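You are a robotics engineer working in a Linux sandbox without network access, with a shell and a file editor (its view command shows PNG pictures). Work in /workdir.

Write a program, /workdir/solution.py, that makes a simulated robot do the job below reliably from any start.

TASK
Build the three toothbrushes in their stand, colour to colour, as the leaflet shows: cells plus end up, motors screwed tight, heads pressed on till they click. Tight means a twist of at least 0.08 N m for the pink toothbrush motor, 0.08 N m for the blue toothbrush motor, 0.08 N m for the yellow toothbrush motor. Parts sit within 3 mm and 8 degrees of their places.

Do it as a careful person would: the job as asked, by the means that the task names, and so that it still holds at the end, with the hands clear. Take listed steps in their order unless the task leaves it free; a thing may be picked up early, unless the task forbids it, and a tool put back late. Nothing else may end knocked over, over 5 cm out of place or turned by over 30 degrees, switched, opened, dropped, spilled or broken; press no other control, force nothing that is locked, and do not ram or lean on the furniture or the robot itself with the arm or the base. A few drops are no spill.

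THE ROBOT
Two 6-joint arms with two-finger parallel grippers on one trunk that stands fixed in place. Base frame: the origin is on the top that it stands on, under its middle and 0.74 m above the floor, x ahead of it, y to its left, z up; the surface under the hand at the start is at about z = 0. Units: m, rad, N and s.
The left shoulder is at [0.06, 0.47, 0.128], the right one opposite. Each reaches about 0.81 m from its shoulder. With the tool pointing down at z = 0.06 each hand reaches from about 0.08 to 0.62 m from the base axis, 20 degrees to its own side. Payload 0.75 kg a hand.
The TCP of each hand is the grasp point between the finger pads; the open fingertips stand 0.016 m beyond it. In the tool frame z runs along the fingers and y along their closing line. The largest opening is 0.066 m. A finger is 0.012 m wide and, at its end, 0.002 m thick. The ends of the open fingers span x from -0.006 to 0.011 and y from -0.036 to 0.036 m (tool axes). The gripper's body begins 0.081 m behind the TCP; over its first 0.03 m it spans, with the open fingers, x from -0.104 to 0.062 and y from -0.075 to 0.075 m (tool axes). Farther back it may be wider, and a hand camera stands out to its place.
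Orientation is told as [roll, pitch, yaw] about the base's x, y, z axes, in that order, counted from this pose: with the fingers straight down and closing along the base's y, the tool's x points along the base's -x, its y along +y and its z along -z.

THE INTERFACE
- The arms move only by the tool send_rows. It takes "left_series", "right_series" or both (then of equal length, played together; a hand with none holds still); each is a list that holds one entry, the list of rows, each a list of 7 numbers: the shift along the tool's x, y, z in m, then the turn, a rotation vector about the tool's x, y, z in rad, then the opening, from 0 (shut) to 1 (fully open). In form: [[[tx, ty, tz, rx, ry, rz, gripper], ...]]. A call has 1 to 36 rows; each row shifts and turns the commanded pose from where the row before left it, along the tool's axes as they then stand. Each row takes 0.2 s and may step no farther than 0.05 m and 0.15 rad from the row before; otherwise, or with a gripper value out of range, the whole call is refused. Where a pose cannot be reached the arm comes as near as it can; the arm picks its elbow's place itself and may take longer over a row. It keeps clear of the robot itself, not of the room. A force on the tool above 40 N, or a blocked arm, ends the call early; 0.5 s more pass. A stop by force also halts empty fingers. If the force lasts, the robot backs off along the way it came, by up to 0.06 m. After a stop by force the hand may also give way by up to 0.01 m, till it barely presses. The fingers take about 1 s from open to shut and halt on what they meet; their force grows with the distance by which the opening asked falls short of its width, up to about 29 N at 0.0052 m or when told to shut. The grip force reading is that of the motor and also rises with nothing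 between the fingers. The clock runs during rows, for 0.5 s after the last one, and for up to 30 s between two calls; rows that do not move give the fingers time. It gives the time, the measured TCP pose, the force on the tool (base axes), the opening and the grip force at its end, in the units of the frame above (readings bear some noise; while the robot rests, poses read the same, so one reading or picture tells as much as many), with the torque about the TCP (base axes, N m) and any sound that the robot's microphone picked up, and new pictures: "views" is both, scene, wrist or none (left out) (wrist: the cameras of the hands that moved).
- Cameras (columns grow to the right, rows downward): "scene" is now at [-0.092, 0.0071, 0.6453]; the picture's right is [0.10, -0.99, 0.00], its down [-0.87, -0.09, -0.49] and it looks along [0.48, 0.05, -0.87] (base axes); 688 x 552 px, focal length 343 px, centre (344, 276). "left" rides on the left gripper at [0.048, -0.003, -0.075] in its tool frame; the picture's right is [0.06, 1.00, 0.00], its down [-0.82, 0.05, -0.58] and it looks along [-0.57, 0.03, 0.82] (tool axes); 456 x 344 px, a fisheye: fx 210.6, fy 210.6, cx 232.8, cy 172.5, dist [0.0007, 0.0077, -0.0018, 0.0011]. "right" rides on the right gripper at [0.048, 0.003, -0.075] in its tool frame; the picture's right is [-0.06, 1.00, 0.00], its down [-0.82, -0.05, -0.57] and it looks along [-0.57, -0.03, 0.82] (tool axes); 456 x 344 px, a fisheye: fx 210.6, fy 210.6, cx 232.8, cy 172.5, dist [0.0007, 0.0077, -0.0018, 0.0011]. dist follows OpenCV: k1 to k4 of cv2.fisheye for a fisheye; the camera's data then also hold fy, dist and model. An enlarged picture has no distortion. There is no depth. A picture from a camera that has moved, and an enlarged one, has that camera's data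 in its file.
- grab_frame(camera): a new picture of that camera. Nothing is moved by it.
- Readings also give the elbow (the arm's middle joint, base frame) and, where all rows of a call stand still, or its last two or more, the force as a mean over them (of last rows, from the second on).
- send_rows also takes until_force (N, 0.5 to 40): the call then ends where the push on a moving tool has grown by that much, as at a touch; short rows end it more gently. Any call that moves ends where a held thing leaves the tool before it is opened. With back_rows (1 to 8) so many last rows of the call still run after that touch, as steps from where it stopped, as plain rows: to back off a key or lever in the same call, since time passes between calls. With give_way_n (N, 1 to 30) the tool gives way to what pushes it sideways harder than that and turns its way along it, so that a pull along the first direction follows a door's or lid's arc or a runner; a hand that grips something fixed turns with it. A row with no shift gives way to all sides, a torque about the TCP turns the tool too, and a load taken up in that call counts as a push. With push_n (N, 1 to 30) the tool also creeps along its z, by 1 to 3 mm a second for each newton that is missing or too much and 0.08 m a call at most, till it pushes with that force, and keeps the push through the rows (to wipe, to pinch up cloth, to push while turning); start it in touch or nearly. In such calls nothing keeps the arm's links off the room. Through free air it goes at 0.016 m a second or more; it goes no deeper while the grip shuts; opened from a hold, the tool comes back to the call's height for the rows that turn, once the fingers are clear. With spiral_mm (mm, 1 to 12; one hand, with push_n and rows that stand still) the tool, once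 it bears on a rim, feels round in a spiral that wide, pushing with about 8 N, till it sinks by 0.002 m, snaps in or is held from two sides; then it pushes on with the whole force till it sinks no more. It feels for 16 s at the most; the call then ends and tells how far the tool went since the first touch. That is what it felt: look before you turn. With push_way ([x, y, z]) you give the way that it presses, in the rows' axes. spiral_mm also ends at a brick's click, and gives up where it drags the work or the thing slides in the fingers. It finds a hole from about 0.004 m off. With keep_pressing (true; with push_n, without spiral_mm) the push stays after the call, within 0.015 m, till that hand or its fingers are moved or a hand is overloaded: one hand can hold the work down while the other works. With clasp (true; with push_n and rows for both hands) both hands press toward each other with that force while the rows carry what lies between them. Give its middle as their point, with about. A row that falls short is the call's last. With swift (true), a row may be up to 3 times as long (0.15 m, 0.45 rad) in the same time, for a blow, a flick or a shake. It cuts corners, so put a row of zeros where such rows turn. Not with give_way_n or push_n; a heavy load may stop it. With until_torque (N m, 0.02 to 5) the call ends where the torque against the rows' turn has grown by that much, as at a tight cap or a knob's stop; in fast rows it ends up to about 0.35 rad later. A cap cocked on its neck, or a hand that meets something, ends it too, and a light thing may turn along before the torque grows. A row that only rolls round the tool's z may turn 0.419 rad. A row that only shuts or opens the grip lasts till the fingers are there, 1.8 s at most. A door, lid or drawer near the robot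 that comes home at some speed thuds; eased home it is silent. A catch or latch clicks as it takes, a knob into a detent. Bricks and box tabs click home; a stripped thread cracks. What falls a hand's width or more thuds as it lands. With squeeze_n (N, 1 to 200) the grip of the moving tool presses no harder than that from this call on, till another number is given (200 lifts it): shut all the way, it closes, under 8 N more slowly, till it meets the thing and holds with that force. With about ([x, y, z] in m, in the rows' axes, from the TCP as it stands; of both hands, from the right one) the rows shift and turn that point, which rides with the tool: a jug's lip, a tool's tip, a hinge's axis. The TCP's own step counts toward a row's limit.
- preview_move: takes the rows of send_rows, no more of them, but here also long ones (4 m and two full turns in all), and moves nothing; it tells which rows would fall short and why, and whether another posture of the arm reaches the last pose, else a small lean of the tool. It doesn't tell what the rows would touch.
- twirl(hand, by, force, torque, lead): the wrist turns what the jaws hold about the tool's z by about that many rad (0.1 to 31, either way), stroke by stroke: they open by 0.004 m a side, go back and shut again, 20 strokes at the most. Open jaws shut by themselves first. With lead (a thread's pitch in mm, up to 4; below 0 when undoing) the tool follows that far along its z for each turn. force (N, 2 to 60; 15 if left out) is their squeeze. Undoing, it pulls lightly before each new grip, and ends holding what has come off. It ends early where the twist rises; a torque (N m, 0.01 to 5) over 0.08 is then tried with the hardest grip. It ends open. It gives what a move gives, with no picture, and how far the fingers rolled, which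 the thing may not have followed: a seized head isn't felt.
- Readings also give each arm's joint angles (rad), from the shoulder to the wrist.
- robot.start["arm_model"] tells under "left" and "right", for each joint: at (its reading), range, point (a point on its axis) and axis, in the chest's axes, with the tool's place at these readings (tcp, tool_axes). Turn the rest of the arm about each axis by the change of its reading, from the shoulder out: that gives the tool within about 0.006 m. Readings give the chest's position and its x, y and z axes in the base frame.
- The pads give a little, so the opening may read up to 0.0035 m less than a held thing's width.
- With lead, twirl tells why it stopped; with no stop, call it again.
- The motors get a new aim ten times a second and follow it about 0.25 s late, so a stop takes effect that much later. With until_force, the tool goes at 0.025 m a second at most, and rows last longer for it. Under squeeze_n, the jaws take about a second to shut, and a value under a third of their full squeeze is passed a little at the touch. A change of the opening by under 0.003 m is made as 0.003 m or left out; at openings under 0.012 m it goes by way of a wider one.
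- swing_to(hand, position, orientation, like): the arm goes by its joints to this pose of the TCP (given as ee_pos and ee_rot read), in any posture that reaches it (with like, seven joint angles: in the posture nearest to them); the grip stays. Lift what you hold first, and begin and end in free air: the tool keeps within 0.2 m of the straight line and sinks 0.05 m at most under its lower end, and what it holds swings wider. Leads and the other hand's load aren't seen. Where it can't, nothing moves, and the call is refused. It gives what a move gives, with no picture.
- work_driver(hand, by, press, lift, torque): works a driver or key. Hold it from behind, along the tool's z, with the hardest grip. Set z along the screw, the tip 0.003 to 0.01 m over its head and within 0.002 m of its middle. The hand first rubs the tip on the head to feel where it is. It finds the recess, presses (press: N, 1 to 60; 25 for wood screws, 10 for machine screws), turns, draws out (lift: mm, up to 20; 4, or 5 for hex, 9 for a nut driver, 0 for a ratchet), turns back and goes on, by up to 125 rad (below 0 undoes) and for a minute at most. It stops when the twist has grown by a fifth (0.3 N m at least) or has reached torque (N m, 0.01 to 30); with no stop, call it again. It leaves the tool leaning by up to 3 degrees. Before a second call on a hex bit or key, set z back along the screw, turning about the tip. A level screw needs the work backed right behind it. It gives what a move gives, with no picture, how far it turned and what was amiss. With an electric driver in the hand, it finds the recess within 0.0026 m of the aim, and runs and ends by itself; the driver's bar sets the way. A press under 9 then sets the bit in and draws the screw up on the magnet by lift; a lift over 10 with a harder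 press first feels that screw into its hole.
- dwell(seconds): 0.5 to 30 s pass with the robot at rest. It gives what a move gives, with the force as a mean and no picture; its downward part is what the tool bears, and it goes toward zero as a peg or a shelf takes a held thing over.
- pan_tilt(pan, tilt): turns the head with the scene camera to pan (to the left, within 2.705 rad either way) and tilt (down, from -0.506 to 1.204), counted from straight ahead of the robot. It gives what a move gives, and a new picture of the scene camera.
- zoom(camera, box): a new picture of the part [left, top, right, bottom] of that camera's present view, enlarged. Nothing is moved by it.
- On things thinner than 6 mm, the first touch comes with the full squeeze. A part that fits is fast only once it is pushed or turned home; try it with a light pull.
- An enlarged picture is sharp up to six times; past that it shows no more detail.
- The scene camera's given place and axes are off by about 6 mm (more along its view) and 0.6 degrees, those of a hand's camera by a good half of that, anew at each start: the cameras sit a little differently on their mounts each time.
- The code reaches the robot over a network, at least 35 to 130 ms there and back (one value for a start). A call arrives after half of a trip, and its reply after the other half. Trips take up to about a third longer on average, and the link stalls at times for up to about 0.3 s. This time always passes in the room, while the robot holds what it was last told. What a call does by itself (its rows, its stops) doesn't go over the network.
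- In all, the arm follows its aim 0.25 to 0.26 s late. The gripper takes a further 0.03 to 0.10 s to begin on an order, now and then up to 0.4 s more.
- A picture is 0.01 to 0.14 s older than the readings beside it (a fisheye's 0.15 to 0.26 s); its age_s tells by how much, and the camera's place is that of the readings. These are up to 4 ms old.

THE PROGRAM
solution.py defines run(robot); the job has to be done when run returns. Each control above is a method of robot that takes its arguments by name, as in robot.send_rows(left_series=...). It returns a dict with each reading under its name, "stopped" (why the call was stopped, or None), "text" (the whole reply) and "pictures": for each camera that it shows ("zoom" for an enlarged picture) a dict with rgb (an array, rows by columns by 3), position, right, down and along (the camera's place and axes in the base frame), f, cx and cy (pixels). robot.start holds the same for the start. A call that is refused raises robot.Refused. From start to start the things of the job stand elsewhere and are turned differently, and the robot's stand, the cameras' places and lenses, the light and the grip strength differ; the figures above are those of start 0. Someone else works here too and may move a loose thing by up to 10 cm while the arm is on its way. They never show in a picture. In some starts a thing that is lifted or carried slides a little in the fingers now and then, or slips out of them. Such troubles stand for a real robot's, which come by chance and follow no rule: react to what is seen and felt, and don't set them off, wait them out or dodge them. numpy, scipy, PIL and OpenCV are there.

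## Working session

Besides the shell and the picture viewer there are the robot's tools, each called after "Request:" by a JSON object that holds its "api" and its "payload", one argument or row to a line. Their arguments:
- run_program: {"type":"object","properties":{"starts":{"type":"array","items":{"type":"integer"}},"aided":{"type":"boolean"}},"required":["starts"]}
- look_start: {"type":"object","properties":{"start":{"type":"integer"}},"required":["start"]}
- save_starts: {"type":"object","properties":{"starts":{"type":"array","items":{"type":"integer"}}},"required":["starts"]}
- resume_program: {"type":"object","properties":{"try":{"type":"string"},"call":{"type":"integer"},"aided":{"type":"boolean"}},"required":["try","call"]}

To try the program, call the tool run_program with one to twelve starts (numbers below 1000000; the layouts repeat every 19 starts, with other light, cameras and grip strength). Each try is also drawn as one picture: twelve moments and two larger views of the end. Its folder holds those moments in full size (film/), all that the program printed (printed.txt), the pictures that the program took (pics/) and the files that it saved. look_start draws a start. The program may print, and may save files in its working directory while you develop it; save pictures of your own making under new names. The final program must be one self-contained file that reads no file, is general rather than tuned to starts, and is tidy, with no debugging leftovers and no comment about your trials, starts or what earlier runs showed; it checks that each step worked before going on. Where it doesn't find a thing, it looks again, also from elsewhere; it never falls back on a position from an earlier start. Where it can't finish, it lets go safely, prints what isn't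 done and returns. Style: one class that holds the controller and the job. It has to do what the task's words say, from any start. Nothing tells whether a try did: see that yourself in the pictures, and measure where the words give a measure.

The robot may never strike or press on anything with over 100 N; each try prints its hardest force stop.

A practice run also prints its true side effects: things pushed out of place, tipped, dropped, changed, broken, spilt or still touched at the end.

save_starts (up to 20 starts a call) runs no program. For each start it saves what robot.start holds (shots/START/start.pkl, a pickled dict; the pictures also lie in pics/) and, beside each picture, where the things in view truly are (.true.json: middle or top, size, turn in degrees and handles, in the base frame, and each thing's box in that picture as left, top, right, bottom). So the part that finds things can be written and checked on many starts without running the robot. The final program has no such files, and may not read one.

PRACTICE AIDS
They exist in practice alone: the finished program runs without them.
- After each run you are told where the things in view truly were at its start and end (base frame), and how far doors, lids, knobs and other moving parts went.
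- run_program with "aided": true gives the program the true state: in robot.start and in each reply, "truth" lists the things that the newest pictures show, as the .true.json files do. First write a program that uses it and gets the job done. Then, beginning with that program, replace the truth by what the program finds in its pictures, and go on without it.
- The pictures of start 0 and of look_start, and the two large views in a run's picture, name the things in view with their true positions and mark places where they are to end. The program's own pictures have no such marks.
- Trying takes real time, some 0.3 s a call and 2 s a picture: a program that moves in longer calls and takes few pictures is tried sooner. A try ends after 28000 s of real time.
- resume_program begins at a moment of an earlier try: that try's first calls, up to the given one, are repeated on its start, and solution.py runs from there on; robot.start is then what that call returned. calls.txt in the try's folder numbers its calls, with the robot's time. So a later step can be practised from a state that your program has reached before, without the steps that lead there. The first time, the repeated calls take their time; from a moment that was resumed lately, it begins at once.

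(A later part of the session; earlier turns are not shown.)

View /workdir/v/a.png

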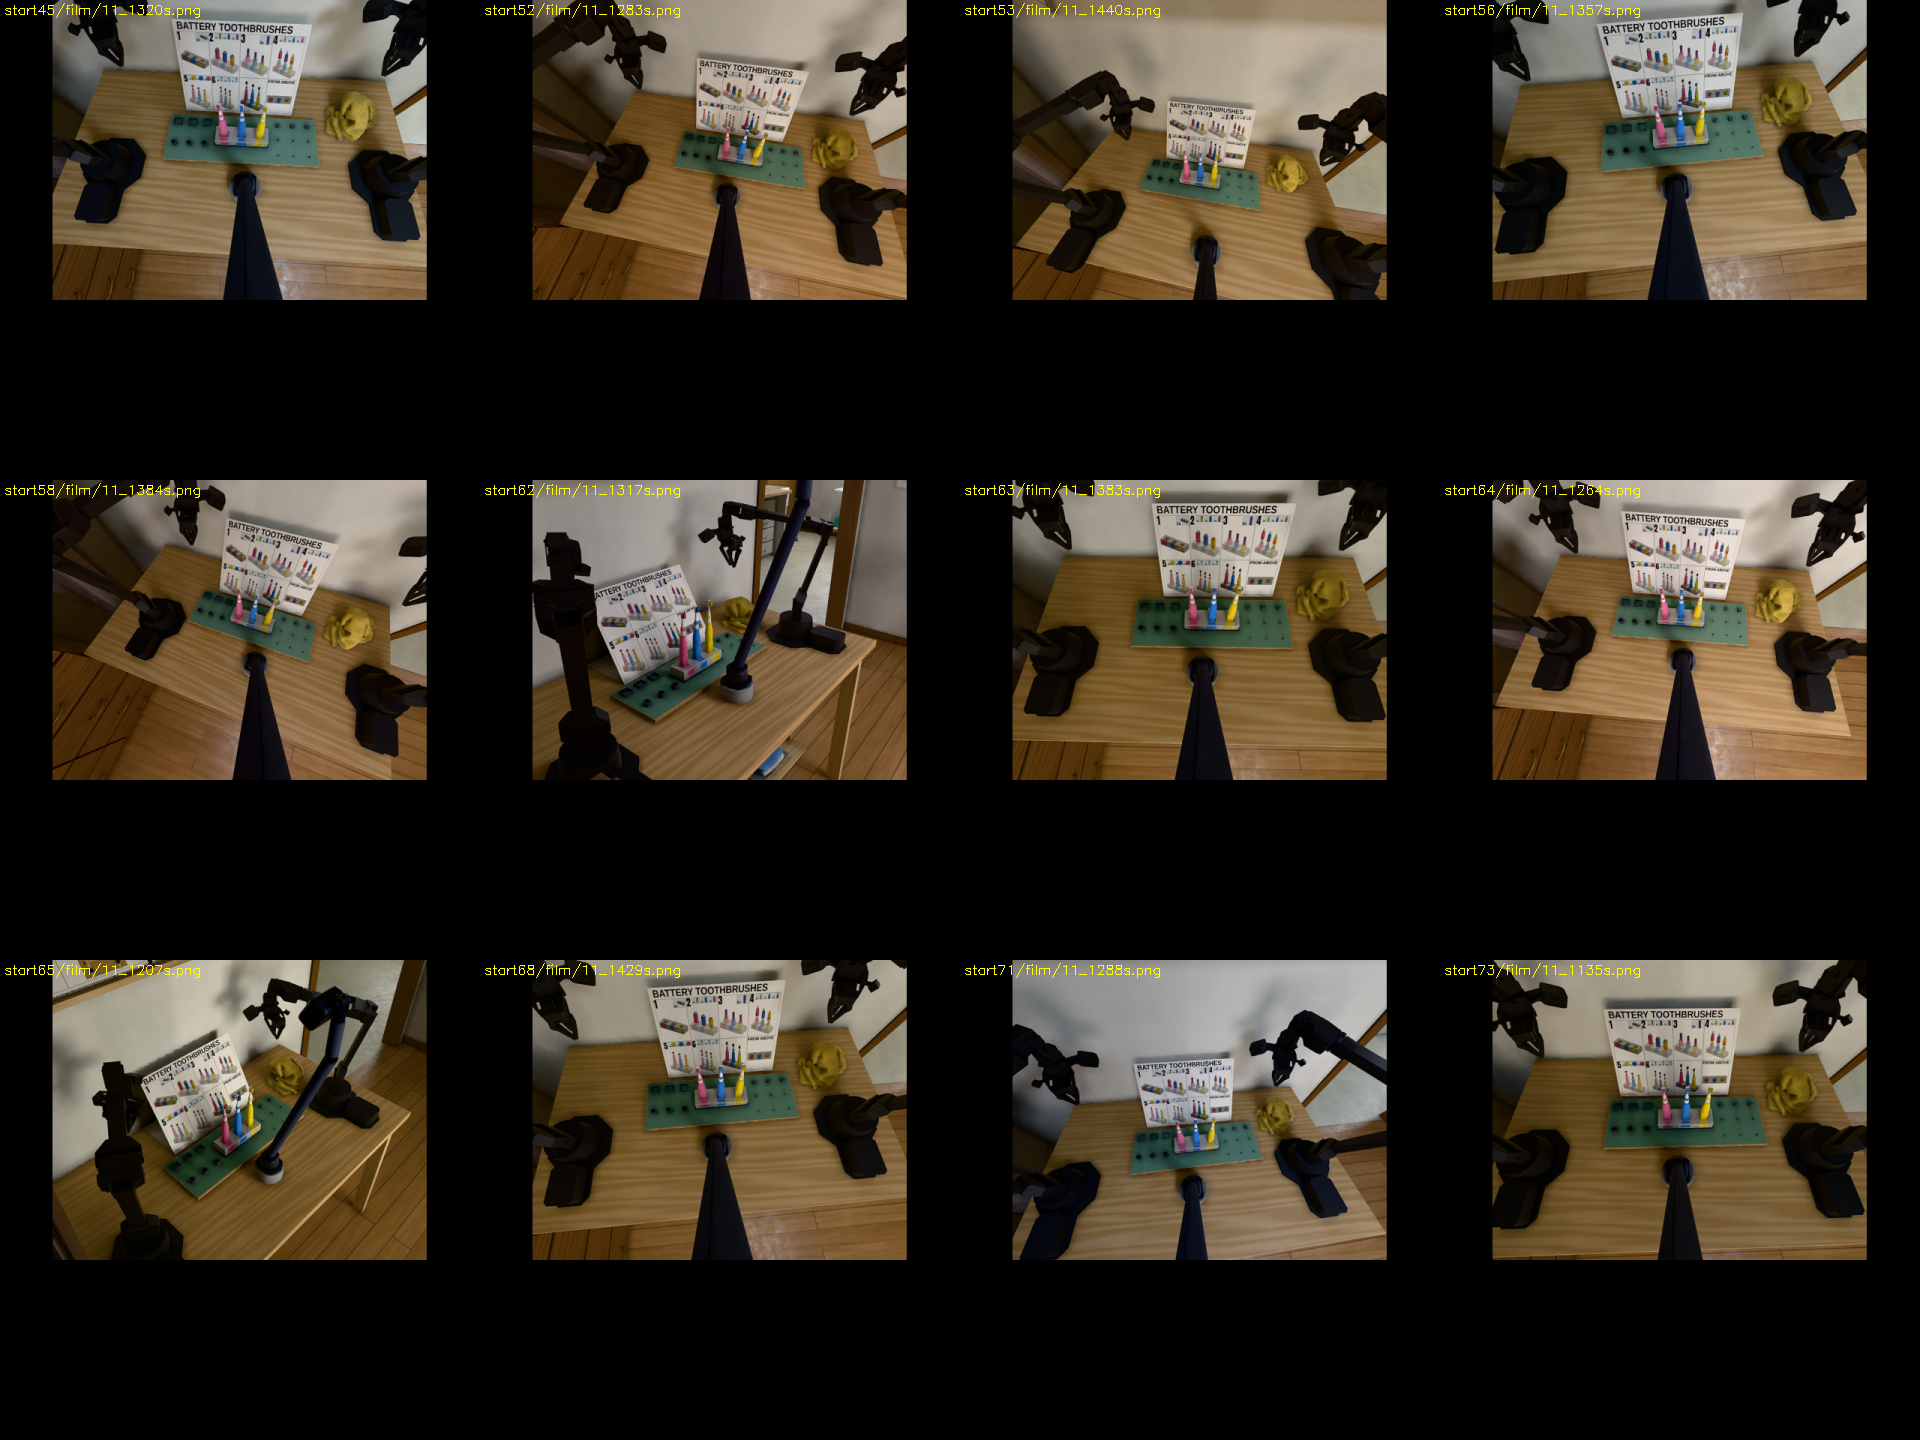

